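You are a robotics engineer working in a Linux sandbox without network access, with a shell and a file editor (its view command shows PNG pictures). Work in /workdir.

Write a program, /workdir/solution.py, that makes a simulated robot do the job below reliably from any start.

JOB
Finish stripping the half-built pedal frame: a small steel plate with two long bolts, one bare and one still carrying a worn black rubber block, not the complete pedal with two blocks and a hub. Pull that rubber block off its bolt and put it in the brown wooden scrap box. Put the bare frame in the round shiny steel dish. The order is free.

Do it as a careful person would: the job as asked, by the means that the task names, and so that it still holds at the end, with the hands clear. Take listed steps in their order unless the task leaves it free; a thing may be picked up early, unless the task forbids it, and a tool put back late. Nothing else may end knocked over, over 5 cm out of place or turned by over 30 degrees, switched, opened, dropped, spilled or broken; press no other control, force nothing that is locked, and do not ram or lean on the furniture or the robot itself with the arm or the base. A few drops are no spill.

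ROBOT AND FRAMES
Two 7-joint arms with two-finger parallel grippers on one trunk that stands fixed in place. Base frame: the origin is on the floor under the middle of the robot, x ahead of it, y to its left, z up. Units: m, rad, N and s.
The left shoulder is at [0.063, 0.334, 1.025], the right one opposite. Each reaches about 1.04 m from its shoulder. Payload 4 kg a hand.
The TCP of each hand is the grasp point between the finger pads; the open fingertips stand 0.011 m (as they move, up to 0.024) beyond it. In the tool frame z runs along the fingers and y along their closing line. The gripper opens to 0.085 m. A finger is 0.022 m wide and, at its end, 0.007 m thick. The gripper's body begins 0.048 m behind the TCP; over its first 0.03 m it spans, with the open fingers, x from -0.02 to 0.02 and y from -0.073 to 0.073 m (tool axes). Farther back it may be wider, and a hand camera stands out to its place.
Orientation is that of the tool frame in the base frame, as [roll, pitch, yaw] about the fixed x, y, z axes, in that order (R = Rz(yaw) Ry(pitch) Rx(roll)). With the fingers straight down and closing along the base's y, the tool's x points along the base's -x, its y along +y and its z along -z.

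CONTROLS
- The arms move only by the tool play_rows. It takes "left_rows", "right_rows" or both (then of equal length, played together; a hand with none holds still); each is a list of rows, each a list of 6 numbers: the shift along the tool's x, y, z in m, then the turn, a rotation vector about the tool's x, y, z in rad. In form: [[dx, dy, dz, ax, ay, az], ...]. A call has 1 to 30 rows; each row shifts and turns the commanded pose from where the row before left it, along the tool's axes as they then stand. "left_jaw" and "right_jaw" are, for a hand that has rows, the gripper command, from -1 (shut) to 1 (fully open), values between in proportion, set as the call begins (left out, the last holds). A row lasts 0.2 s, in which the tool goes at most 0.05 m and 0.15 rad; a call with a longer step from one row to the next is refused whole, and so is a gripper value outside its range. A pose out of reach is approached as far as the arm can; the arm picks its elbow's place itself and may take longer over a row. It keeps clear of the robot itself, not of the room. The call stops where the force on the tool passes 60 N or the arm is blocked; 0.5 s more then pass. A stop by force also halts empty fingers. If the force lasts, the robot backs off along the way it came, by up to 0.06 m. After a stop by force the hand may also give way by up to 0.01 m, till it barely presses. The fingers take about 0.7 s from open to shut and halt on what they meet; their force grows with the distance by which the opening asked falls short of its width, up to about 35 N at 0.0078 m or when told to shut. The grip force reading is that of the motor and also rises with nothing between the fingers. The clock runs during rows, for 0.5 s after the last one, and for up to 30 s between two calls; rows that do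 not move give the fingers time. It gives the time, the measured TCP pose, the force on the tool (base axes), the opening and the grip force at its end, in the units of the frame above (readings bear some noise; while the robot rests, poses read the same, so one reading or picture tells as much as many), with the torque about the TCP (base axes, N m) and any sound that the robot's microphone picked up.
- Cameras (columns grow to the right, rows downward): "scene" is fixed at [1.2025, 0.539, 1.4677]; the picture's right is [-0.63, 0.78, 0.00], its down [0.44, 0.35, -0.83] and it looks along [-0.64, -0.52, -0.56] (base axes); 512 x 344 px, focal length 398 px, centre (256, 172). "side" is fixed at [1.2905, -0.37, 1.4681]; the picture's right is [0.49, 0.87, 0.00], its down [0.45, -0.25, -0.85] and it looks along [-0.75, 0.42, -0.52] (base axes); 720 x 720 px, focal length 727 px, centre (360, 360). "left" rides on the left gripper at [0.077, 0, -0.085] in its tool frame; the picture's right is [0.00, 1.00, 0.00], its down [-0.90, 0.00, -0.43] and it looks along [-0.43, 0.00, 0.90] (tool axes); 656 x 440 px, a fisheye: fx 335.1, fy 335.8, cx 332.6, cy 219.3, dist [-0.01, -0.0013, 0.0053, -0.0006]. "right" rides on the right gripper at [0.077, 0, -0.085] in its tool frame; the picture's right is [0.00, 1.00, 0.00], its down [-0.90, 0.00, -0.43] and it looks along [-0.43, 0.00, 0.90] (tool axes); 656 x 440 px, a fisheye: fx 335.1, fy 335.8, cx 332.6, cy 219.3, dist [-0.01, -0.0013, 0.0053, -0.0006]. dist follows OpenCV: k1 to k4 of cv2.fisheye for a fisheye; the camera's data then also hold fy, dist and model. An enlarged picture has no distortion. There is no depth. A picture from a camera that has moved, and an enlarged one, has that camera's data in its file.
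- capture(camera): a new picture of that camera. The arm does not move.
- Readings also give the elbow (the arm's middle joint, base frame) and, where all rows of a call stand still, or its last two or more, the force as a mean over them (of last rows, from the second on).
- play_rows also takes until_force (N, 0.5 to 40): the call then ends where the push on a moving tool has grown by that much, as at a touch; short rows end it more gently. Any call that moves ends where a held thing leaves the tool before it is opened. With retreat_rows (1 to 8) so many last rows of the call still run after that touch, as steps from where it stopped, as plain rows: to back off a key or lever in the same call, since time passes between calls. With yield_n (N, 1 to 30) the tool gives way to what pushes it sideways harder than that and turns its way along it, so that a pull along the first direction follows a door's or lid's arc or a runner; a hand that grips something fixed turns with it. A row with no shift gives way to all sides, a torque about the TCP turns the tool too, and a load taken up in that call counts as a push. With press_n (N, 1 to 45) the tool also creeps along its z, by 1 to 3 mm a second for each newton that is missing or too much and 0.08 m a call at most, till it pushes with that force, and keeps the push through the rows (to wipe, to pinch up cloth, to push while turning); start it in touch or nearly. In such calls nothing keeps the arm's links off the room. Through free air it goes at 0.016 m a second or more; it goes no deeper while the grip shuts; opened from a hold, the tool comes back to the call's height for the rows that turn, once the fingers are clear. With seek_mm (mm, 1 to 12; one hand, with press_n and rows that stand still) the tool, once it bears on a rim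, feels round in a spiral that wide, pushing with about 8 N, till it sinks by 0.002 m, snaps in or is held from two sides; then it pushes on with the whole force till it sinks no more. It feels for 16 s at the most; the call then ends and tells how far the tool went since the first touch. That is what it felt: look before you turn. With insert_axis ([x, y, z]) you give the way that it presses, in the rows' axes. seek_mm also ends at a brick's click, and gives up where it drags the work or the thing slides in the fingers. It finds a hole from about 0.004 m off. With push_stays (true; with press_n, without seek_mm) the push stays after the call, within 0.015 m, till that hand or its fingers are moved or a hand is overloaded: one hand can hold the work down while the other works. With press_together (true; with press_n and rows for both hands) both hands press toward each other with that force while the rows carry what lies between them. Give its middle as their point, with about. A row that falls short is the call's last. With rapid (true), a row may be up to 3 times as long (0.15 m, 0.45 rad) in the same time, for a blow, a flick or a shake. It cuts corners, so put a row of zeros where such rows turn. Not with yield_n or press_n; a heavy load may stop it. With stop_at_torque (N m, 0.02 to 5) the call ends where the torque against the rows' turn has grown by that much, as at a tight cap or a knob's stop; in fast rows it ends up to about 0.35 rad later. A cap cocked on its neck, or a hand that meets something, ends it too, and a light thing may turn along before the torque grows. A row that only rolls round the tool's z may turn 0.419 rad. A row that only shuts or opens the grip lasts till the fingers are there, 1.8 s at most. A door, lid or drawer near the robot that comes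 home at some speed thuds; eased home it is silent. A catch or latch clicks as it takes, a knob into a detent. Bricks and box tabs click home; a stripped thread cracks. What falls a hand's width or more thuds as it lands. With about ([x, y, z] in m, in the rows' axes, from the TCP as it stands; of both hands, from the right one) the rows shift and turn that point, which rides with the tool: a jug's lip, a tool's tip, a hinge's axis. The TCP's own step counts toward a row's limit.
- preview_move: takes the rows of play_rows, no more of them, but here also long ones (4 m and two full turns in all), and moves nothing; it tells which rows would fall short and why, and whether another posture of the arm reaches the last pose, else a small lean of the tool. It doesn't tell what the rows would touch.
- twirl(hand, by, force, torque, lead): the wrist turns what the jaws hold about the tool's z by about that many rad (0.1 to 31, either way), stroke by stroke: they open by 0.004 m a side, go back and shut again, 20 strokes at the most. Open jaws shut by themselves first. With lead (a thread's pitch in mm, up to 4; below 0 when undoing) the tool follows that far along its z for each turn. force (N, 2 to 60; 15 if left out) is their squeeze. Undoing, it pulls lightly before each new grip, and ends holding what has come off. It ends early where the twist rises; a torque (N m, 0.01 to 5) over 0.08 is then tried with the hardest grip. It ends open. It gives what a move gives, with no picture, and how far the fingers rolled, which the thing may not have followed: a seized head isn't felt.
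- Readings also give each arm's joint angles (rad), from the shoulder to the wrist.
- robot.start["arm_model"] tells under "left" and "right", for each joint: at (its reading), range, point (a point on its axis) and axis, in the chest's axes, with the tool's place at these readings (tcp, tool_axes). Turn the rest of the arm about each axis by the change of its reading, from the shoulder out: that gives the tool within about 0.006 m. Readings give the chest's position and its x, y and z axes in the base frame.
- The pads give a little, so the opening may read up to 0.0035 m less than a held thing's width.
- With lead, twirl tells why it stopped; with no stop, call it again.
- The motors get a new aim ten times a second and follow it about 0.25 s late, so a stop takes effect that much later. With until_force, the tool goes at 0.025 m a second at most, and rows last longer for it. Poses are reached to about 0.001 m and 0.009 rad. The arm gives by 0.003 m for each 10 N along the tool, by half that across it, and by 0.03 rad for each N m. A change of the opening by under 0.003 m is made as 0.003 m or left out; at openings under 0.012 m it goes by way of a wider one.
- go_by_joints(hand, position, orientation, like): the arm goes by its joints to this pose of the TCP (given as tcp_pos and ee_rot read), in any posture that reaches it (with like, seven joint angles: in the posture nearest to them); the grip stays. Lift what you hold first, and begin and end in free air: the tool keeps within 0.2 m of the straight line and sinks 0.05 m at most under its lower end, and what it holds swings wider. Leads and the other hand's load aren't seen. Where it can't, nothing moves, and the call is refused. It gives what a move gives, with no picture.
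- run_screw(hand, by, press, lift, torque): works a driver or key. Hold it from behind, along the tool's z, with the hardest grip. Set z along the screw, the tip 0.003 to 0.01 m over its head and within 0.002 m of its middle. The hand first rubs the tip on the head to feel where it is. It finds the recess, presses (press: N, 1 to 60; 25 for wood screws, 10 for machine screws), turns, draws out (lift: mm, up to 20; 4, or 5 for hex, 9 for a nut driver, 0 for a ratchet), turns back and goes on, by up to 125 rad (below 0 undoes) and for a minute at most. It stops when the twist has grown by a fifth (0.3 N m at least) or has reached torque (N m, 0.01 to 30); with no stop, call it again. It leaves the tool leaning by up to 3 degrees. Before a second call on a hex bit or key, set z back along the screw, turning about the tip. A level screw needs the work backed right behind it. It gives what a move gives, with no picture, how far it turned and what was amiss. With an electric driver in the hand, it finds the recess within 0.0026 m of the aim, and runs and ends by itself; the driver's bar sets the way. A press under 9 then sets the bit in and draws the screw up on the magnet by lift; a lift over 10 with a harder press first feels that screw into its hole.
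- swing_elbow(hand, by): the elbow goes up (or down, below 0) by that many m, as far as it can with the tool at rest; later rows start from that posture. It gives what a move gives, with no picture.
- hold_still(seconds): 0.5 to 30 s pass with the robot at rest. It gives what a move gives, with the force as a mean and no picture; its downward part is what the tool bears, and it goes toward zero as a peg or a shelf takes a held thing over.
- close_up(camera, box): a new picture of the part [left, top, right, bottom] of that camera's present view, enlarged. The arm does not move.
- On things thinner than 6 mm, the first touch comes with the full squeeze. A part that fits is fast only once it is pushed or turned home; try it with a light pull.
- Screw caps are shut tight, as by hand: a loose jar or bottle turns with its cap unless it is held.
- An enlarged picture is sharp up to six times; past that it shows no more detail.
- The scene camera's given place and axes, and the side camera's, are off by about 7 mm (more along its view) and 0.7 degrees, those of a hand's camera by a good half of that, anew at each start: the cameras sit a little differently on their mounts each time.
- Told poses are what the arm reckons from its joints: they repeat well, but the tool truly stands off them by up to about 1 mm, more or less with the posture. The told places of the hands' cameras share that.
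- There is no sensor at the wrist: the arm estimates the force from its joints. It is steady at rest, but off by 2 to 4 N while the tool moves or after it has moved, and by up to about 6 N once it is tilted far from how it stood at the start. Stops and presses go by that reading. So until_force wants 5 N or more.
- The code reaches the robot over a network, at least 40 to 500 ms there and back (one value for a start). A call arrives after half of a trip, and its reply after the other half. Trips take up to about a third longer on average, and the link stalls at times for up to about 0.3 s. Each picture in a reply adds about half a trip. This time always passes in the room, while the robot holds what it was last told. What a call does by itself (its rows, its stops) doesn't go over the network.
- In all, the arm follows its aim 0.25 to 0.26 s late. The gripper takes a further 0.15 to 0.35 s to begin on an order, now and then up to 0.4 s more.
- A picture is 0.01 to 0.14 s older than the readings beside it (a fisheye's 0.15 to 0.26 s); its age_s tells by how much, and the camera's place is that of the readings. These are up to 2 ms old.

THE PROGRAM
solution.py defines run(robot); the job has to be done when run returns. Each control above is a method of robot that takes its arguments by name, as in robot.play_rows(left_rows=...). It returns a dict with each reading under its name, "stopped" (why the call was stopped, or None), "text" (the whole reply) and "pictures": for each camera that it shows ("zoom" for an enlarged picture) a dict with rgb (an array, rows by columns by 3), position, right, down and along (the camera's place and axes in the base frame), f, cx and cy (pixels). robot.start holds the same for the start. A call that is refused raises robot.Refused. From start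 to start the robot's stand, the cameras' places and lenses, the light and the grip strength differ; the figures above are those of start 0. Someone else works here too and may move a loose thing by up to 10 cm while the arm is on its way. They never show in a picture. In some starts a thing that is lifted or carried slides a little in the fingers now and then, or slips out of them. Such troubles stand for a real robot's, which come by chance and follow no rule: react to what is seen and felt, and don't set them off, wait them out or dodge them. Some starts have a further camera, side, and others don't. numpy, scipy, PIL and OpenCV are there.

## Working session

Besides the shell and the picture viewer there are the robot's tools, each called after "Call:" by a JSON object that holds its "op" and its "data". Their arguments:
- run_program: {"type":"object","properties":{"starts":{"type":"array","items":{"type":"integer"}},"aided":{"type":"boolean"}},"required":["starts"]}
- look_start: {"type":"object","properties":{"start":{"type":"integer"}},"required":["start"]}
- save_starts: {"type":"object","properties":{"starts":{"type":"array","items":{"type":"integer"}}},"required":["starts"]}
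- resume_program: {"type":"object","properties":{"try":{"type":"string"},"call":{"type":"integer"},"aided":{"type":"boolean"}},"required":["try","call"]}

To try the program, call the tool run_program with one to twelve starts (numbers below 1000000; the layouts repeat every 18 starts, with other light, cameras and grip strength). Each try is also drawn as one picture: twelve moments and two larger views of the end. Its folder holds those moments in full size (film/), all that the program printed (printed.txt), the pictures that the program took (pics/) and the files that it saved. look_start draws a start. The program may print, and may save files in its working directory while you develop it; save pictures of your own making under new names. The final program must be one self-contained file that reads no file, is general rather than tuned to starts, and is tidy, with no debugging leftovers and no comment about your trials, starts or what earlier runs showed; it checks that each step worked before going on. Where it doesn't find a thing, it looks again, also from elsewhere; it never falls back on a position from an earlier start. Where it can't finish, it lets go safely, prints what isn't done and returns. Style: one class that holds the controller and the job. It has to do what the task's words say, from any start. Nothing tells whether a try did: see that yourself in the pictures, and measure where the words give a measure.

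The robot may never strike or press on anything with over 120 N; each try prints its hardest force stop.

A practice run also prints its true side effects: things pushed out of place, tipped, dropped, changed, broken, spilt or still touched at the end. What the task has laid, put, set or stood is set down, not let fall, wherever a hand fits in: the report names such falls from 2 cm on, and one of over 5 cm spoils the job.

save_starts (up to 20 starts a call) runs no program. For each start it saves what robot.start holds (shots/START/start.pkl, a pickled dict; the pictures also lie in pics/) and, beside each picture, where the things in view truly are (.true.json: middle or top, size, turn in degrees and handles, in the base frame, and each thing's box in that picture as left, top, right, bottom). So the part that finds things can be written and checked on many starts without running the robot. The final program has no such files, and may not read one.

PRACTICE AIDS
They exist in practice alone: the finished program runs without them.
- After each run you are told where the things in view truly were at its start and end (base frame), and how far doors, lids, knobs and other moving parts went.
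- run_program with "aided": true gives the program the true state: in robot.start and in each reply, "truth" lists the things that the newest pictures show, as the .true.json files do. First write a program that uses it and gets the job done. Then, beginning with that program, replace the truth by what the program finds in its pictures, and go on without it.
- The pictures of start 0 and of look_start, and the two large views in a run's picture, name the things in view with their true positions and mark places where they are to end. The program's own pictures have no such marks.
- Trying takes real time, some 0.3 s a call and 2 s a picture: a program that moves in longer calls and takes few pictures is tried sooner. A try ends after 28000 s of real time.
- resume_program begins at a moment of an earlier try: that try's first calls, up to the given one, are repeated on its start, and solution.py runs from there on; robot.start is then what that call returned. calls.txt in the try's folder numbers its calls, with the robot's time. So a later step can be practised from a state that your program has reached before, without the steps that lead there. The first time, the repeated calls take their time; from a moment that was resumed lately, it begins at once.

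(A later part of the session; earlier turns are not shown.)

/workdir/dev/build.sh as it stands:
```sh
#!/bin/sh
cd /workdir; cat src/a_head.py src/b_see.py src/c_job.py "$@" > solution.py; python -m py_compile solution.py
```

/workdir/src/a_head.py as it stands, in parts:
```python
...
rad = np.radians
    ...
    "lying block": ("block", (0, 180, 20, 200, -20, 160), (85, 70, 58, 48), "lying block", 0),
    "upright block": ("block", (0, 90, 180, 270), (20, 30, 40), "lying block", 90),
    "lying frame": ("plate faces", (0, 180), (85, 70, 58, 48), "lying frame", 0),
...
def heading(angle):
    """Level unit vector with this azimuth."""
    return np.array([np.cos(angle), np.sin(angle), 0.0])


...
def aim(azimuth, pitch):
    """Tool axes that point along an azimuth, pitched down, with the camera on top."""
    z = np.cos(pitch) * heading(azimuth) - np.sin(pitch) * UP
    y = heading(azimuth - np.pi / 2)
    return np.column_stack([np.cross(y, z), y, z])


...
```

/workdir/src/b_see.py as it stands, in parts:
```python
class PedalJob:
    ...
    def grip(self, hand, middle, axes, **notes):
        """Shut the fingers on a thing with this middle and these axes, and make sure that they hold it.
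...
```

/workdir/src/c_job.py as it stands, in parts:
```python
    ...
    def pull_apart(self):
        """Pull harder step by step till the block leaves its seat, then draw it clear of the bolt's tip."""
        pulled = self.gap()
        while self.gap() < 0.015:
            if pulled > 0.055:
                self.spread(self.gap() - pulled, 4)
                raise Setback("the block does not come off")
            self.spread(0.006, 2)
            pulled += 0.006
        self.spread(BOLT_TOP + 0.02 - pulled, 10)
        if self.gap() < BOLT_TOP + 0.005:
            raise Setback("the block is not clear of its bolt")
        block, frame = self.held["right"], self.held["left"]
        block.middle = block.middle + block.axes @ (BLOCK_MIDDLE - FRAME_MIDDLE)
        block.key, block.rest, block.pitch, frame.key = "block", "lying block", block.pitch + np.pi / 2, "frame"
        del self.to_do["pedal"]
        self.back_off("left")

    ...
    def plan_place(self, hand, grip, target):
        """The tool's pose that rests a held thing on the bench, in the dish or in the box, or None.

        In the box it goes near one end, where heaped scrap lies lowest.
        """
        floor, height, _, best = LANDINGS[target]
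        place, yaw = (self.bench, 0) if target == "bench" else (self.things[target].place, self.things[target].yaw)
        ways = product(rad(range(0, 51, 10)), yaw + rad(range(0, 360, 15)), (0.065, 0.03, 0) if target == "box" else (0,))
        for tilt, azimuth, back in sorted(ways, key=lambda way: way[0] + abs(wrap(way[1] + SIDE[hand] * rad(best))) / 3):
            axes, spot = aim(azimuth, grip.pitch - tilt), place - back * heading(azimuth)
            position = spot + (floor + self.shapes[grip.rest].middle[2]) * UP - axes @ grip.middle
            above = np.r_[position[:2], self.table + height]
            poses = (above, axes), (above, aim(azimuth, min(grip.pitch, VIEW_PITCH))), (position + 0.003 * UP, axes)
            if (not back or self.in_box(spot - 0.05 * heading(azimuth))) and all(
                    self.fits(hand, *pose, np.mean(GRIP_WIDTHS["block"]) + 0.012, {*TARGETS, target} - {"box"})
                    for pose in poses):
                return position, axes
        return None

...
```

View /tmp/m.png

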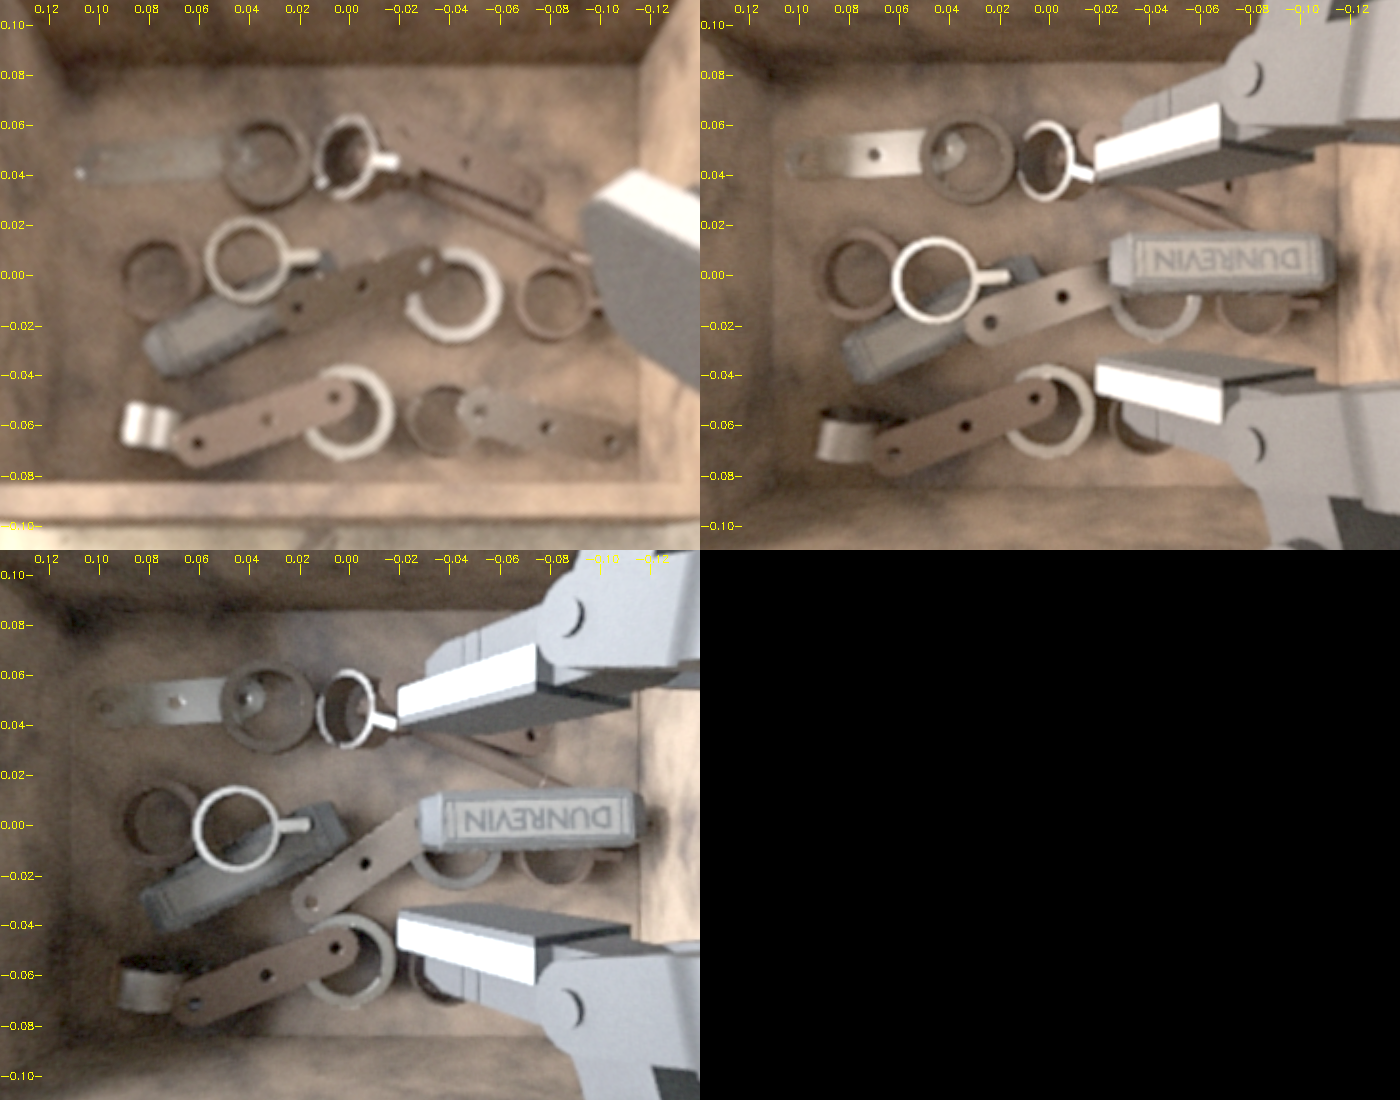

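```bash
cd /workdir && sed -n '/^40 /,/^63 /p' runs/024_start14/moves.txt | cut -c1-150; sed -n '/^91 /,$p;/^92 /,$p' runs/024_start14/moves.txt | uniq | cut -c1-150
```

```text
40 117 go_by r [ 0.5804 -0.2504  1.1004] q[0.49, 0.08, 0.18, 2.35, -0.53, -0.56, 0.35] e[0.0949, -0.3181, 1.444] F[2.5, 0.6, 2.0] w0.0851
41 118 play_ r [ 0.5802 -0.2504  1.1006] q[0.49, 0.08, 0.18, 2.35, -0.54, -0.56, 0.35] e[0.094, -0.3181, 1.4439] F[2.4, 0.6, 2.0] w0.0425
42 120 play_ r [ 0.6126 -0.0892  1.0198] q[0.83, 0.48, 0.13, 2.13, -0.95, -0.82, 0.41] e[0.1961, -0.1881, 1.397] F[-0.4, -1.7, 2.9] w0.0425
43 123 play_ r [0.6442 0.0707 0.9422] q[1.0, 0.84, 0.11, 1.69, -1.25, -0.86, 0.58] e[0.234, -0.0677, 1.3049] F[1.1, 0.5, 3.2] w0.0425
44 126 play_ r [0.6443 0.072  0.8953] q[1.0, 0.93, 0.1, 1.69, -1.2, -0.88, 0.48] e[0.247, -0.0481, 1.2749] F[1.3, -0.5, 2.2] w0.0425
46 127 play_ r [0.6678 0.0718 0.8723] q[0.97, 1.0, 0.12, 1.62, -1.17, -0.87, 0.46] e[0.2651, -0.0389, 1.249] F[1.5, 0.3, 2.3] w0.0425
47 130 play_ r [0.7061 0.0717 0.8584] q[0.92, 1.06, 0.13, 1.52, -1.15, -0.82, 0.48] e[0.287, -0.04, 1.228] F[-0.1, -0.2, 3.6] w0.0425
48 132 play_ r [0.7059 0.0715 0.8585] q[0.92, 1.06, 0.13, 1.52, -1.15, -0.82, 0.48] e[0.287, -0.04, 1.228] F[0.1, -0.4, 3.3] w0.0218
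49 134 play_ r [0.7055 0.0711 0.9399] q[0.92, 0.91, 0.14, 1.53, -1.27, -0.76, 0.67] e[0.2641, -0.0679, 1.2843] F[1.8, 0.2, 1.9] w0.0218
50 135 play_ r [0.7058 0.0716 0.9913] q[0.92, 0.82, 0.13, 1.52, -1.36, -0.74, 0.82] e[0.2499, -0.0879, 1.3122] F[0.8, -0.2, 0.8] w0.0218
51 137 play_ r [0.701  0.0663 0.9907] q[0.88, 0.89, 0.22, 1.8, -0.55, -1.03, 0.41] e[0.2721, -0.0789, 1.2882] F[1.4, 0.0, 3.9] w0.0218
52 139 play_ r [0.695  0.0589 0.9909] q[0.78, 1.01, 0.39, 1.89, -0.0, -1.41, 0.4] e[0.32, -0.083, 1.2451] F[1.8, 0.9, 4.1] w0.0218
53 142 play_ r [0.6904 0.0548 0.9902] q[0.66, 1.13, 0.63, 1.74, 0.44, -1.68, 0.5] e[0.3639, -0.0989, 1.2021] F[2.6, 0.9, 4.7] w0.0218
54 143 play_ r [0.6845 0.0484 0.9896] q[0.58, 1.21, 0.85, 1.44, 0.74, -1.84, 0.62] e[0.3951, -0.122, 1.1709] F[1.9, 0.7, 3.6] w0.0218
55 146 swing r [0.6856 0.0487 0.9913] q[0.28, 1.06, 0.26, 1.43, 1.13, -1.51, 0.87] e[0.4138, -0.2331, 1.23] F[2.0, 0.1, 3.9] w0.0218
56 148 play_ l [0.52   0.4007 1.1013] q[-0.51, 0.03, -0.04, 1.89, -0.69, 0.83, 1.19] e[0.0669, 0.3401, 1.4448] F[-0.1, -1.3, 1.7] w0.0296
57 150 play_ l [0.5898 0.3123 1.0741] q[-0.55, 0.31, -0.14, 1.87, -1.18, 0.95, 1.82] e[0.1659, 0.4012, 1.4261] F[2.3, 0.3, 0.5] w0.0296
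58 151 play_ l [0.6606 0.2239 1.0459] q[-0.51, 0.72, -0.28, 1.62, -1.32, 1.15, 2.14] e[0.2988, 0.47, 1.3408] F[3.2, -0.2, 1.0] w0.0296
59 153 play_ l [0.7304 0.1378 1.0184] q[-0.34, 1.19, -0.39, 1.01, -1.23, 1.42, 2.14] e[0.4251, 0.465, 1.1848] F[4.0, 0.8, -0.9] w0.0296
61 155 play_ l [0.7329 0.1174 1.0182] q[-0.31, 1.19, -0.4, 1.02, -1.24, 1.39, 2.14] e[0.4291, 0.454, 1.1851] F[5.9, -2.1, -0.6] w0.0296
62 158 play_ l [0.7382 0.0762 1.0186] q[-0.25, 1.2, -0.42, 1.0, -1.25, 1.34, 2.13] e[0.4369, 0.432, 1.181] F[5.4, 0.2, 0.5] w0.0296
63 159 play_ l [0.7378 0.0764 1.018 ] q[-0.25, 1.2, -0.42, 1.0, -1.25, 1.34, 2.13] e[0.4369, 0.432, 1.181] F[2.9, -1.2, 1.0] w0.0019
92 219 play_ l [0.7659 0.2139 0.9919] q[-0.41, 0.93, -0.31, 1.35, -1.31, 0.98, 2.0] e[0.3662, 0.4688, 1.2781] F[4.4, 0.4, 1.1] w0.0019
93 221 play_ l [0.7467 0.2749 0.9671] q[-0.29, 0.66, -0.18, 1.65, -1.37, 0.51, 1.73] e[0.3049, 0.4089, 1.3578] F[1.5, -0.7, 0.9] w0.0019
94 223 play_ l [0.7253 0.3348 0.9403] q[0.42, 0.65, 0.69, 1.62, -0.93, 0.52, 0.76] e[0.2991, 0.231, 1.3561] F[0.0, -0.5, 2.0] w0.0019
95 224 play_ l [0.7252 0.3364 0.9205] q[0.37, 0.66, 0.61, 1.65, -1.0, 0.45, 0.84] e[0.3069, 0.242, 1.3541] F[0.1, -0.1, 1.1] w0.0019
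97 227 play_ l [0.7245 0.3355 0.9207] q[0.38, 0.82, 0.8, 1.26, -0.72, 1.0, 0.47] e[0.3521, 0.2211, 1.3069] F[0.1, -2.0, 1.2] w0.0019
98 228 play_ l [0.7239 0.3369 0.9202] q[0.2, 1.04, 0.77, 0.68, -0.64, 1.58, 0.25] e[0.4198, 0.264, 1.2329] F[0.8, -0.8, 1.9] w0.0019
99 232 play_ l [0.724  0.3366 0.8538] q[0.24, 1.09, 0.77, 0.83, -0.67, 1.41, 0.31] e[0.4261, 0.2481, 1.216] F[0.4, -2.8, 0.9] w0.0019
100 236 play_ l [0.7239 0.337  0.8402] q[0.24, 1.1, 0.76, 0.85, -0.68, 1.38, 0.31] e[0.4281, 0.2469, 1.211] F[0.6, -2.1, 2.7] w0.0019
102 239 play_ l [0.7237 0.3371 0.844 ] q[0.24, 1.1, 0.76, 0.84, -0.67, 1.39, 0.31] e[0.4269, 0.2471, 1.213] F[0.1, -0.2, 0.3] w0.0019
103 241 play_ l [0.7241 0.3372 0.8404] q[0.24, 1.1, 0.76, 0.84, -0.67, 1.38, 0.31] e[0.4278, 0.2479, 1.211] F[1.1, -0.6, 1.4] w0.0019
105 244 play_ l [0.7242 0.3373 0.841 ] q[0.24, 1.1, 0.76, 0.84, -0.67, 1.38, 0.31] e[0.428, 0.248, 1.2119] F[1.2, -0.9, 1.0] w0.0019
106 245 play_ l [0.7242 0.3373 0.8412] q[0.24, 1.1, 0.76, 0.84, -0.67, 1.38, 0.31] e[0.428, 0.248, 1.2119] F[1.2, -0.8, 0.9] w0.0141
107 247 play_ l [0.724  0.3367 0.9112] q[0.21, 1.04, 0.76, 0.72, -0.63, 1.53, 0.26] e[0.4181, 0.2611, 1.2348] F[1.4, -1.8, 0.6] w0.0141
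108 248 play_ l [0.7238 0.3373 0.9206] q[0.2, 1.03, 0.76, 0.7, -0.63, 1.56, 0.26] e[0.417, 0.2629, 1.2378] F[1.0, -1.6, 1.3] w0.0141
109 250 play_ r [ 0.73   -0.3445  0.9897] q[-0.2, 1.17, 0.7, 0.25, 1.87, -1.95, -1.39] e[0.44, -0.416, 1.184] F[0.7, 0.4, 0.8] w0.034
110 252 play_ r [ 0.6599 -0.3632  1.0267] q[0.05, 0.76, 0.87, 1.2, 1.98, -1.64, -1.2] e[0.3531, -0.324, 1.3267] F[1.1, -0.1, 0.2] w0.034
111 254 play_ r [ 0.5896 -0.3817  1.0642] q[0.26, 0.46, 1.04, 1.64, 2.05, -1.36, -1.35] e[0.247, -0.288, 1.3989] F[0.8, 0.3, 1.5] w0.034
112 256 play_ r [ 0.5205 -0.3998  1.0997] q[0.82, 0.0, 1.32, 1.92, 2.44, -0.85, -1.91] e[0.072, -0.332, 1.446] F[0.9, -0.4, 2.0] w0.034
113 257 play_ l [0.7236 0.3368 0.99  ] q[0.14, 1.01, 0.74, 0.47, -0.62, 1.76, 0.18] e[0.417, 0.2872, 1.2439] F[0.6, -2.1, -0.6] w0.0141
114 260 play_ l [0.6652 0.338  0.9905] q[0.37, 0.55, 0.73, 1.51, -0.71, 0.92, 0.75] e[0.2709, 0.2559, 1.381] F[1.1, -1.3, 1.0] w0.0141
115 262 play_ l [0.6063 0.3401 0.9904] q[-0.01, 0.31, 0.32, 2.09, -1.58, 0.55, 1.99] e[0.1899, 0.3371, 1.425] F[0.7, -0.3, 2.0] w0.0141
116 263 play_ l [0.6069 0.3392 0.938 ] q[-0.01, 0.42, 0.32, 2.16, -1.87, 0.59, 2.3] e[0.235, 0.3379, 1.4071] F[1.1, -0.7, 1.2] w0.0141
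118 265 play_ l [0.6069 0.3401 0.9908] q[-0.01, 0.3, 0.31, 2.09, -1.56, 0.53, 1.97] e[0.1882, 0.337, 1.426] F[0.4, 0.2, 1.1] w0.0141
119 267 play_ l [0.6372 0.3734 0.9908] q[-0.23, 0.52, 0.33, 1.73, -1.22, 1.04, 1.98] e[0.265, 0.3838, 1.388] F[1.6, -0.5, -0.4] w0.0141
120 269 play_ l [0.6687 0.4071 0.9903] q[-0.37, 0.79, 0.28, 1.2, -1.03, 1.46, 2.0] e[0.3378, 0.4439, 1.3192] F[3.2, -1.2, 0.1] w0.0141
121 270 play_ l [0.669  0.4073 0.9391] q[-0.38, 0.85, 0.26, 1.27, -1.05, 1.38, 2.1] e[0.3508, 0.4529, 1.3021] F[4.0, -0.5, 1.1] w0.0141
123 274 play_ l [0.6463 0.4551 0.9862] q[-0.46, 0.81, 0.29, 1.18, -1.01, 1.52, 2.07] e[0.331, 0.4698, 1.314] F[3.1, -1.4, 0.4] w0.0141
124 275 play_ l [0.6468 0.4551 0.9899] q[-0.46, 0.8, 0.29, 1.18, -1.01, 1.53, 2.06] e[0.33, 0.4689, 1.3162] F[3.2, 0.0, -0.3] w0.0141
125 277 play_ l [0.5841 0.4274 1.046 ] q[-0.32, 0.41, 0.38, 1.67, -1.02, 1.2, 1.86] e[0.218, 0.3891, 1.4098] F[2.1, 0.1, 0.5] w0.0141
126 279 play_ l [0.5199 0.3997 1.1007] q[-0.07, 0.01, 0.4, 1.9, -0.69, 0.84, 1.2] e[0.0679, 0.336, 1.4451] F[1.2, 0.0, 1.3] w0.0141
```

```bash
cd /workdir && python - <<'E'
c=open('src/c_job.py').read()
c=c.replace('''        In the box it goes near one end, where heaped scrap lies lowest.
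''','''        In the box it goes near one end and a little to the robot's side, off the top of the heap.
''')
c=c.replace("axes, spot = aim(azimuth, grip.pitch - tilt), place - back * heading(azimuth)","axes, spot = aim(azimuth, grip.pitch - tilt), place - back * (heading(azimuth) + [0.18, 0, 0])")
c=c.replace("(0.065, 0.03, 0) if","(0.068, 0.03, 0) if").replace("spot - 0.05 * heading(azimuth)","spot - 0.048 * heading(azimuth)")
c=c.replace("block.pitch + np.pi / 2","block.pitch + rad(80)")
open('src/c_job.py','w').write(c)
a=open('src/a_head.py').read()
a=a.replace('(20, 30, 40), "lying block", 90)','(20, 30, 40), "lying block", 80)')
open('src/a_head.py','w').write(a)
E
dev/build.sh dev/wrap.py
```

```text
(no output)
```

Call:
{"op": "run_program", "data": {"starts": [17,18,19,20,21,22,23,24,25,26,27,28], "aided": true}}

```text
start 17: the program ran to its end; ended at 246 s after 124 calls; force stops 0; side effects: none; picture: runs/025_start17/film.png
truly, at the start (base frame, m): rubber block middle [0.715, 0.073, 0.845], turned -90.0 degrees; wooden box top [0.73, -0.3, 0.81], turned -90.0 degrees; pedal frame middle [0.715, 0.05, 0.803], turned -90.0 degrees; parts dish top [0.72, 0.3, 0.814], turned -90.0 degrees; old clamp middle [0.666, -0.226, 0.822], turned -100.0 degrees; old link plate middle [0.671, -0.267, 0.827], turned -70.0 degrees; old race middle [0.675, -0.298, 0.816], turned -86.0 degrees; worn rubber block middle [0.713, -0.259, 0.822], turned 26.0 degrees; old clamp middle [0.728, -0.267, 0.842], turned -86.0 degrees; old race middle [0.73, -0.222, 0.816], turned -94.0 degrees; old clamp middle [0.673, -0.344, 0.817], turned -78.0 degrees; old link plate middle [0.722, -0.305, 0.835], turned -68.0 degrees; wooden box middle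 [0.73, -0.3, 0.85], turned -90.0 degrees; old link plate middle [0.669, -0.378, 0.821], turned -101.0 degrees; old race middle [0.722, -0.342, 0.816], turned -102.0 degrees
truly, at the end (base frame, m): block bolt middle [0.696, 0.299, 0.821], turned -1.0 degrees; rubber block middle [0.72, -0.334, 0.844], turned 0.0 degrees; wooden box top [0.73, -0.3, 0.81], turned -90.0 degrees; pedal frame middle [0.72, 0.342, 0.826], turned -1.0 degrees; parts dish top [0.72, 0.3, 0.814], turned -90.0 degrees; old link plate middle [0.669, -0.378, 0.821], turned -101.0 degrees; old clamp middle [0.673, -0.344, 0.817], turned -78.0 degrees; old link plate middle [0.671, -0.267, 0.827], turned -70.0 degrees; old race middle [0.675, -0.298, 0.816], turned -86.0 degrees; old link plate middle [0.722, -0.306, 0.835], turned -68.0 degrees; old clamp middle [0.719, -0.387, 0.817], turned -94.0 degrees; wooden box middle [0.73, -0.3, 0.85], turned -90.0 degrees; old race middle [0.722, -0.342, 0.816], turned -102.0 degrees; old clamp middle [0.666, -0.226, 0.822], turned -100.0 degrees; steel parts dish middle [0.72, 0.3, 0.821], turned -90.0 degrees; worn rubber block middle [0.713, -0.259, 0.822], turned 26.0 degrees
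Done: the block is in the scrap box and the frame is in the dish.

start 18: the program ran to its end; ended at 230 s after 122 calls; force stops 0; side effects: none; picture: runs/025_start18/film.png
truly, at the start (base frame, m): rubber block middle [0.715, 0.123, 0.845], turned -90.0 degrees; wooden box top [0.73, -0.25, 0.81], turned -90.0 degrees; pedal frame middle [0.715, 0.1, 0.803], turned -90.0 degrees; parts dish top [0.72, 0.35, 0.814], turned -90.0 degrees
truly, at the end (base frame, m): block bolt middle [0.699, 0.342, 0.821], turned 0.0 degrees; rubber block middle [0.726, -0.283, 0.844], turned 1.0 degrees; wooden box top [0.73, -0.25, 0.81], turned -90.0 degrees; pedal frame middle [0.722, 0.385, 0.826], turned 0.0 degrees; parts dish top [0.72, 0.35, 0.814], turned -90.0 degrees; old link plate middle [0.669, -0.328, 0.821], turned -101.0 degrees; old clamp middle [0.673, -0.294, 0.817], turned -78.0 degrees; old clamp middle [0.719, -0.337, 0.817], turned -94.0 degrees; steel parts dish middle [0.72, 0.35, 0.821], turned -90.0 degrees; old race middle [0.675, -0.248, 0.816], turned -86.0 degrees; old link plate middle [0.671, -0.217, 0.827], turned -70.0 degrees; old link plate middle [0.722, -0.255, 0.835], turned -67.0 degrees; old race middle [0.722, -0.292, 0.816], turned -102.0 degrees; wooden box middle [0.73, -0.25, 0.85], turned -90.0 degrees; old clamp middle [0.728, -0.217, 0.842], turned -86.0 degrees; old clamp middle [0.666, -0.176, 0.822], turned -100.0 degrees
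Done: the block is in the scrap box and the frame is in the dish.

start 19: the program ran to its end; ended at 281 s after 122 calls; force stops 0; side effects: none; picture: runs/025_start19/film.png
truly, at the start (base frame, m): rubber block middle [0.665, 0.073, 0.845], turned -90.0 degrees; wooden box top [0.68, -0.3, 0.81], turned -90.0 degrees; pedal frame middle [0.665, 0.05, 0.803], turned -90.0 degrees; parts dish top [0.67, 0.3, 0.814], turned -90.0 degrees
truly, at the end (base frame, m): block bolt middle [0.645, 0.294, 0.821], turned 0.0 degrees; rubber block middle [0.677, -0.33, 0.843], turned 1.0 degrees; wooden box top [0.68, -0.3, 0.81], turned -90.0 degrees; pedal frame middle [0.668, 0.338, 0.826], turned 0.0 degrees; parts dish top [0.67, 0.3, 0.814], turned -90.0 degrees; old link plate middle [0.619, -0.378, 0.821], turned -101.0 degrees; old clamp middle [0.623, -0.344, 0.817], turned -78.0 degrees; old race middle [0.625, -0.298, 0.816], turned -86.0 degrees; old link plate middle [0.621, -0.267, 0.827], turned -70.0 degrees; old link plate middle [0.672, -0.305, 0.835], turned -68.0 degrees; old clamp middle [0.669, -0.388, 0.817], turned -94.0 degrees; wooden box middle [0.68, -0.3, 0.85], turned -90.0 degrees; old race middle [0.672, -0.342, 0.816], turned -102.0 degrees; old clamp middle [0.678, -0.266, 0.842], turned -85.0 degrees; steel parts dish middle [0.67, 0.3, 0.821], turned -90.0 degrees; old clamp middle [0.616, -0.226, 0.822], turned -100.0 degrees
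Done: the block is in the scrap box and the frame is in the dish.

start 20: the program ran to its end; ended at 243 s after 123 calls; force stops 0; side effects: none; picture: runs/025_start20/film.png
truly, at the start (base frame, m): rubber block middle [0.715, 0.073, 0.845], turned -90.0 degrees; wooden box top [0.73, -0.3, 0.81], turned -90.0 degrees; pedal frame middle [0.715, 0.05, 0.803], turned -90.0 degrees; parts dish top [0.72, 0.3, 0.814], turned -90.0 degrees; old clamp middle [0.666, -0.226, 0.822], turned -100.0 degrees; old link plate middle [0.671, -0.267, 0.827], turned -70.0 degrees; old race middle [0.675, -0.298, 0.816], turned -86.0 degrees; old clamp middle [0.728, -0.267, 0.842], turned -86.0 degrees; worn rubber block middle [0.713, -0.259, 0.822], turned 26.0 degrees; old race middle [0.73, -0.222, 0.816], turned -94.0 degrees; old clamp middle [0.673, -0.344, 0.817], turned -78.0 degrees; old link plate middle [0.722, -0.305, 0.835], turned -68.0 degrees; wooden box middle [0.73, -0.3, 0.85], turned -90.0 degrees; old link plate middle [0.669, -0.378, 0.821], turned -101.0 degrees
truly, at the end (base frame, m): block bolt middle [0.695, 0.293, 0.821], turned 0.0 degrees; rubber block middle [0.732, -0.332, 0.843], turned 4.0 degrees; wooden box top [0.73, -0.3, 0.81], turned -90.0 degrees; pedal frame middle [0.718, 0.337, 0.826], turned 0.0 degrees; parts dish top [0.72, 0.3, 0.814], turned -90.0 degrees; old link plate middle [0.669, -0.378, 0.821], turned -101.0 degrees; old clamp middle [0.673, -0.344, 0.817], turned -78.0 degrees; old link plate middle [0.671, -0.267, 0.827], turned -70.0 degrees; old race middle [0.675, -0.298, 0.816], turned -86.0 degrees; old clamp middle [0.719, -0.387, 0.817], turned -94.0 degrees; old link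 plate middle [0.723, -0.305, 0.835], turned -68.0 degrees; wooden box middle [0.73, -0.3, 0.85], turned -90.0 degrees; old race middle [0.722, -0.342, 0.816], turned -102.0 degrees; old clamp middle [0.666, -0.226, 0.822], turned -100.0 degrees; steel parts dish middle [0.72, 0.3, 0.821], turned -90.0 degrees; worn rubber block middle [0.713, -0.259, 0.822], turned 26.0 degrees
Done: the block is in the scrap box and the frame is in the dish.

start 21: the program ran to its end; ended at 238 s after 123 calls; force stops 0; side effects: none; picture: runs/025_start21/film.png
truly, at the start (base frame, m): rubber block middle [0.715, 0.123, 0.845], turned -90.0 degrees; wooden box top [0.73, -0.25, 0.81], turned -90.0 degrees; pedal frame middle [0.715, 0.1, 0.803], turned -90.0 degrees; parts dish top [0.72, 0.35, 0.814], turned -90.0 degrees; old clamp middle [0.666, -0.176, 0.822], turned -100.0 degrees; old link plate middle [0.671, -0.217, 0.827], turned -70.0 degrees; old race middle [0.675, -0.248, 0.816], turned -86.0 degrees; worn rubber block middle [0.713, -0.209, 0.822], turned 26.0 degrees; old clamp middle [0.728, -0.217, 0.842], turned -86.0 degrees; old race middle [0.73, -0.172, 0.816], turned -94.0 degrees; old clamp middle [0.673, -0.294, 0.817], turned -78.0 degrees; old link plate middle [0.722, -0.255, 0.835], turned -68.0 degrees; wooden box middle [0.73, -0.25, 0.85], turned -90.0 degrees; old link plate middle [0.669, -0.328, 0.821], turned -101.0 degrees; old race middle [0.722, -0.292, 0.816], turned -102.0 degrees; old link plate middle [0.78, -0.175, 0.811], turned -86.0 degrees
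truly, at the end (base frame, m): block bolt middle [0.699, 0.347, 0.821], turned -1.0 degrees; rubber block middle [0.727, -0.279, 0.847], turned 2.0 degrees; wooden box top [0.73, -0.25, 0.81], turned -90.0 degrees; pedal frame middle [0.723, 0.39, 0.826], turned -1.0 degrees; parts dish top [0.72, 0.35, 0.814], turned -90.0 degrees; old link plate middle [0.669, -0.328, 0.821], turned -101.0 degrees; old clamp middle [0.673, -0.294, 0.817], turned -78.0 degrees; old clamp middle [0.719, -0.337, 0.817], turned -94.0 degrees; steel parts dish middle [0.72, 0.35, 0.821], turned -90.0 degrees; old race middle [0.675, -0.248, 0.816], turned -86.0 degrees; old link plate middle [0.671, -0.217, 0.827], turned -70.0 degrees; old link plate middle [0.721, -0.255, 0.834], turned -67.0 degrees; old race middle [0.722, -0.292, 0.816], turned -102.0 degrees; wooden box middle [0.73, -0.25, 0.85], turned -90.0 degrees; old clamp middle [0.728, -0.217, 0.842], turned -86.0 degrees; old clamp middle [0.666, -0.176, 0.822], turned -100.0 degrees
Done: the block is in the scrap box and the frame is in the dish.

start 22: the program ran to its end; ended at 361 s after 199 calls; force stops 0; side effects: none; picture: runs/025_start22/film.png
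truly, at the start (base frame, m): rubber block middle [0.665, 0.073, 0.845], turned -90.0 degrees; wooden box top [0.68, -0.3, 0.81], turned -90.0 degrees; pedal frame middle [0.665, 0.05, 0.803], turned -90.0 degrees; parts dish top [0.67, 0.3, 0.814], turned -90.0 degrees; steel parts dish middle [0.67, 0.3, 0.821], turned -90.0 degrees
truly, at the end (base frame, m): block bolt middle [0.694, 0.297, 0.821], turned -177.0 degrees; rubber block middle [0.679, -0.33, 0.843], turned -177.0 degrees; wooden box top [0.68, -0.3, 0.81], turned -90.0 degrees; pedal frame middle [0.669, 0.34, 0.826], turned -177.0 degrees; parts dish top [0.67, 0.3, 0.814], turned -90.0 degrees; old link plate middle [0.619, -0.378, 0.821], turned -101.0 degrees; old clamp middle [0.623, -0.344, 0.817], turned -78.0 degrees; old race middle [0.625, -0.298, 0.816], turned -86.0 degrees; old link plate middle [0.621, -0.267, 0.827], turned -70.0 degrees; old clamp middle [0.669, -0.388, 0.817], turned -94.0 degrees; old link plate middle [0.673, -0.305, 0.835], turned -64.0 degrees; wooden box middle [0.68, -0.3, 0.85], turned -90.0 degrees; old race middle [0.672, -0.342, 0.816], turned -102.0 degrees; old clamp middle [0.678, -0.267, 0.842], turned -86.0 degrees; steel parts dish middle [0.67, 0.3, 0.821], turned -90.0 degrees; old clamp middle [0.616, -0.226, 0.822], turned -100.0 degrees
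Setback: the right hand lost the pedal
Done: the block is in the scrap box and the frame is in the dish.

start 23: the program ran to its end; ended at 289 s after 123 calls; force stops 0; side effects: none; picture: runs/025_start23/film.png
truly, at the start (base frame, m): rubber block middle [0.715, 0.073, 0.845], turned -90.0 degrees; wooden box top [0.73, -0.3, 0.81], turned -90.0 degrees; pedal frame middle [0.715, 0.05, 0.803], turned -90.0 degrees; parts dish top [0.72, 0.3, 0.814], turned -90.0 degrees; old clamp middle [0.666, -0.226, 0.822], turned -100.0 degrees; old link plate middle [0.671, -0.267, 0.827], turned -70.0 degrees; old race middle [0.675, -0.298, 0.816], turned -86.0 degrees; worn rubber block middle [0.713, -0.259, 0.822], turned 26.0 degrees; old clamp middle [0.728, -0.267, 0.842], turned -86.0 degrees; old race middle [0.73, -0.222, 0.816], turned -94.0 degrees; old clamp middle [0.673, -0.344, 0.817], turned -78.0 degrees; old link plate middle [0.722, -0.305, 0.835], turned -68.0 degrees; wooden box middle [0.73, -0.3, 0.85], turned -90.0 degrees; old link plate middle [0.669, -0.378, 0.821], turned -101.0 degrees; old race middle [0.722, -0.342, 0.816], turned -102.0 degrees
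truly, at the end (base frame, m): block bolt middle [0.698, 0.292, 0.821], turned 0.0 degrees; rubber block middle [0.731, -0.331, 0.843], turned 3.0 degrees; wooden box top [0.73, -0.3, 0.81], turned -90.0 degrees; pedal frame middle [0.721, 0.336, 0.826], turned 0.0 degrees; parts dish top [0.72, 0.3, 0.814], turned -90.0 degrees; old link plate middle [0.669, -0.378, 0.821], turned -101.0 degrees; old clamp middle [0.673, -0.344, 0.817], turned -78.0 degrees; old link plate middle [0.671, -0.267, 0.827], turned -69.0 degrees; old race middle [0.675, -0.298, 0.816], turned -86.0 degrees; old clamp middle [0.719, -0.387, 0.817], turned -94.0 degrees; old link plate middle [0.721, -0.306, 0.835], turned -75.0 degrees; wooden box middle [0.73, -0.3, 0.85], turned -90.0 degrees; old race middle [0.722, -0.342, 0.816], turned -102.0 degrees; old clamp middle [0.666, -0.226, 0.822], turned -100.0 degrees; steel parts dish middle [0.72, 0.3, 0.821], turned -90.0 degrees; worn rubber block middle [0.713, -0.259, 0.822], turned 26.0 degrees
Done: the block is in the scrap box and the frame is in the dish.

start 24: the program ran to its end; ended at 226 s after 124 calls; force stops 0; side effects: none; picture: runs/025_start24/film.png
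truly, at the start (base frame, m): rubber block middle [0.715, 0.123, 0.845], turned -90.0 degrees; wooden box top [0.73, -0.25, 0.81], turned -90.0 degrees; pedal frame middle [0.715, 0.1, 0.803], turned -90.0 degrees; parts dish top [0.72, 0.35, 0.814], turned -90.0 degrees
truly, at the end (base frame, m): block bolt middle [0.697, 0.344, 0.821], turned 1.0 degrees; rubber block middle [0.731, -0.281, 0.843], turned 4.0 degrees; wooden box top [0.73, -0.25, 0.81], turned -90.0 degrees; pedal frame middle [0.72, 0.388, 0.826], turned 1.0 degrees; parts dish top [0.72, 0.35, 0.814], turned -90.0 degrees; old link plate middle [0.669, -0.328, 0.821], turned -101.0 degrees; old clamp middle [0.673, -0.294, 0.817], turned -78.0 degrees; old clamp middle [0.719, -0.337, 0.817], turned -94.0 degrees; steel parts dish middle [0.72, 0.35, 0.821], turned -90.0 degrees; old race middle [0.675, -0.248, 0.816], turned -86.0 degrees; old link plate middle [0.671, -0.217, 0.827], turned -70.0 degrees; old link plate middle [0.722, -0.255, 0.835], turned -76.0 degrees; old race middle [0.722, -0.292, 0.816], turned -102.0 degrees; wooden box middle [0.73, -0.25, 0.85], turned -90.0 degrees; old clamp middle [0.666, -0.176, 0.822], turned -100.0 degrees; worn rubber block middle [0.713, -0.209, 0.822], turned 26.0 degrees
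Done: the block is in the scrap box and the frame is in the dish.

start 25: the program ran to its end; ended at 271 s after 123 calls; force stops 0; side effects: none; picture: runs/025_start25/film.png
truly, at the start (base frame, m): rubber block middle [0.665, 0.073, 0.845], turned -90.0 degrees; wooden box top [0.68, -0.3, 0.81], turned -90.0 degrees; pedal frame middle [0.665, 0.05, 0.803], turned -90.0 degrees; parts dish top [0.67, 0.3, 0.814], turned -90.0 degrees; old clamp middle [0.616, -0.226, 0.822], turned -100.0 degrees; old link plate middle [0.621, -0.267, 0.827], turned -70.0 degrees
truly, at the end (base frame, m): block bolt middle [0.644, 0.299, 0.821], turned -2.0 degrees; rubber block middle [0.676, -0.332, 0.844], turned 1.0 degrees; wooden box top [0.68, -0.3, 0.81], turned -90.0 degrees; pedal frame middle [0.668, 0.342, 0.826], turned -2.0 degrees; parts dish top [0.67, 0.3, 0.814], turned -90.0 degrees; old link plate middle [0.619, -0.378, 0.821], turned -101.0 degrees; old clamp middle [0.623, -0.344, 0.817], turned -78.0 degrees; old race middle [0.625, -0.298, 0.816], turned -86.0 degrees; old link plate middle [0.672, -0.305, 0.835], turned -76.0 degrees; old link plate middle [0.621, -0.267, 0.827], turned -70.0 degrees; old clamp middle [0.669, -0.387, 0.817], turned -94.0 degrees; wooden box middle [0.68, -0.3, 0.85], turned -90.0 degrees; old race middle [0.672, -0.342, 0.816], turned -102.0 degrees; steel parts dish middle [0.67, 0.3, 0.821], turned -90.0 degrees; old clamp middle [0.616, -0.226, 0.822], turned -100.0 degrees; worn rubber block middle [0.663, -0.259, 0.822], turned 26.0 degrees
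Done: the block is in the scrap box and the frame is in the dish.

start 26: the program ran to its end; ended at 225 s after 123 calls; force stops 0; side effects: none; picture: runs/025_start26/film.png
truly, at the start (base frame, m): rubber block middle [0.715, 0.073, 0.845], turned -90.0 degrees; wooden box top [0.73, -0.3, 0.81], turned -90.0 degrees; pedal frame middle [0.715, 0.05, 0.803], turned -90.0 degrees; parts dish top [0.72, 0.3, 0.814], turned -90.0 degrees; old clamp middle [0.666, -0.226, 0.822], turned -100.0 degrees; old link plate middle [0.671, -0.267, 0.827], turned -70.0 degrees; old race middle [0.675, -0.298, 0.816], turned -86.0 degrees; worn rubber block middle [0.713, -0.259, 0.822], turned 26.0 degrees; old clamp middle [0.728, -0.267, 0.842], turned -86.0 degrees; old clamp middle [0.673, -0.344, 0.817], turned -78.0 degrees; old race middle [0.73, -0.222, 0.816], turned -94.0 degrees; old link plate middle [0.722, -0.305, 0.835], turned -68.0 degrees; wooden box middle [0.73, -0.3, 0.85], turned -90.0 degrees; old link plate middle [0.669, -0.378, 0.821], turned -101.0 degrees; steel parts dish middle [0.72, 0.3, 0.821], turned -90.0 degrees; old race middle [0.722, -0.342, 0.816], turned -102.0 degrees
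truly, at the end (base frame, m): block bolt middle [0.698, 0.292, 0.821], turned 0.0 degrees; rubber block middle [0.731, -0.331, 0.843], turned 4.0 degrees; wooden box top [0.73, -0.3, 0.81], turned -90.0 degrees; pedal frame middle [0.721, 0.336, 0.826], turned 0.0 degrees; parts dish top [0.72, 0.3, 0.814], turned -90.0 degrees; old link plate middle [0.669, -0.378, 0.821], turned -101.0 degrees; old clamp middle [0.673, -0.344, 0.817], turned -78.0 degrees; old link plate middle [0.671, -0.267, 0.827], turned -70.0 degrees; old race middle [0.675, -0.298, 0.816], turned -86.0 degrees; old clamp middle [0.719, -0.388, 0.817], turned -94.0 degrees; old link plate middle [0.723, -0.305, 0.835], turned -66.0 degrees; wooden box middle [0.73, -0.3, 0.85], turned -90.0 degrees; old race middle [0.722, -0.342, 0.816], turned -102.0 degrees; old clamp middle [0.666, -0.226, 0.822], turned -100.0 degrees; steel parts dish middle [0.72, 0.3, 0.821], turned -90.0 degrees; worn rubber block middle [0.713, -0.259, 0.822], turned 26.0 degrees
Done: the block is in the scrap box and the frame is in the dish.

start 27: the program ran to its end; ended at 246 s after 121 calls; force stops 0; side effects: none; picture: runs/025_start27/film.png
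truly, at the start (base frame, m): rubber block middle [0.665, 0.073, 0.845], turned -90.0 degrees; wooden box top [0.68, -0.3, 0.81], turned -90.0 degrees; pedal frame middle [0.665, 0.05, 0.803], turned -90.0 degrees; parts dish top [0.67, 0.3, 0.814], turned -90.0 degrees; old clamp middle [0.616, -0.226, 0.822], turned -100.0 degrees; old link plate middle [0.621, -0.267, 0.827], turned -70.0 degrees; old clamp middle [0.678, -0.267, 0.842], turned -86.0 degrees; old race middle [0.625, -0.298, 0.816], turned -86.0 degrees; worn rubber block middle [0.663, -0.259, 0.822], turned 26.0 degrees; old race middle [0.68, -0.222, 0.816], turned -94.0 degrees; old link plate middle [0.672, -0.305, 0.835], turned -68.0 degrees; wooden box middle [0.68, -0.3, 0.85], turned -90.0 degrees; old clamp middle [0.623, -0.344, 0.817], turned -78.0 degrees; old link plate middle [0.619, -0.378, 0.821], turned -101.0 degrees; old race middle [0.672, -0.342, 0.816], turned -102.0 degrees; old link plate middle [0.73, -0.225, 0.811], turned -86.0 degrees
truly, at the end (base frame, m): block bolt middle [0.647, 0.291, 0.821], turned 0.0 degrees; rubber block middle [0.68, -0.331, 0.843], turned 3.0 degrees; wooden box top [0.68, -0.3, 0.81], turned -90.0 degrees; pedal frame middle [0.67, 0.335, 0.826], turned 0.0 degrees; parts dish top [0.67, 0.3, 0.814], turned -90.0 degrees; old link plate middle [0.619, -0.378, 0.821], turned -101.0 degrees; old clamp middle [0.623, -0.344, 0.817], turned -78.0 degrees; old race middle [0.625, -0.298, 0.816], turned -86.0 degrees; old clamp middle [0.669, -0.388, 0.817], turned -94.0 degrees; old link plate middle [0.621, -0.267, 0.827], turned -70.0 degrees; old link plate middle [0.673, -0.306, 0.834], turned -71.0 degrees; wooden box middle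 [0.68, -0.3, 0.85], turned -90.0 degrees; old race middle [0.672, -0.342, 0.816], turned -102.0 degrees; steel parts dish middle [0.67, 0.3, 0.821], turned -90.0 degrees; old clamp middle [0.616, -0.226, 0.822], turned -100.0 degrees; worn rubber block middle [0.663, -0.259, 0.822], turned 26.0 degrees
Done: the block is in the scrap box and the frame is in the dish.

start 28: the program ran to its end; ended at 227 s after 120 calls; force stops 0; side effects: none; picture: runs/025_start28/film.png
truly, at the start (base frame, m): rubber block middle [0.715, 0.073, 0.845], turned -90.0 degrees; wooden box top [0.73, -0.3, 0.81], turned -90.0 degrees; pedal frame middle [0.715, 0.05, 0.803], turned -90.0 degrees; parts dish top [0.72, 0.3, 0.814], turned -90.0 degrees; old clamp middle [0.666, -0.226, 0.822], turned -100.0 degrees; old link plate middle [0.671, -0.267, 0.827], turned -70.0 degrees; old race middle [0.675, -0.298, 0.816], turned -86.0 degrees; old clamp middle [0.728, -0.267, 0.842], turned -86.0 degrees; worn rubber block middle [0.713, -0.259, 0.822], turned 26.0 degrees; old race middle [0.73, -0.222, 0.816], turned -94.0 degrees; old link plate middle [0.722, -0.305, 0.835], turned -68.0 degrees; old clamp middle [0.673, -0.344, 0.817], turned -78.0 degrees; wooden box middle [0.73, -0.3, 0.85], turned -90.0 degrees
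truly, at the end (base frame, m): block bolt middle [0.697, 0.292, 0.821], turned 0.0 degrees; rubber block middle [0.728, -0.33, 0.846], turned 2.0 degrees; wooden box top [0.73, -0.3, 0.81], turned -90.0 degrees; pedal frame middle [0.721, 0.336, 0.826], turned 0.0 degrees; parts dish top [0.72, 0.3, 0.814], turned -90.0 degrees; old link plate middle [0.669, -0.378, 0.821], turned -101.0 degrees; old clamp middle [0.673, -0.344, 0.817], turned -78.0 degrees; old link plate middle [0.671, -0.267, 0.827], turned -70.0 degrees; old race middle [0.675, -0.298, 0.816], turned -86.0 degrees; old clamp middle [0.719, -0.387, 0.817], turned -94.0 degrees; old link plate middle [0.721, -0.305, 0.834], turned -67.0 degrees; wooden box middle [0.73, -0.3, 0.85], turned -90.0 degrees; old race middle [0.722, -0.342, 0.816], turned -102.0 degrees; old clamp middle [0.728, -0.267, 0.842], turned -85.0 degrees; old clamp middle [0.666, -0.226, 0.822], turned -100.0 degrees; steel parts dish middle [0.72, 0.3, 0.821], turned -90.0 degrees
Done: the block is in the scrap box and the frame is in the dish.
```

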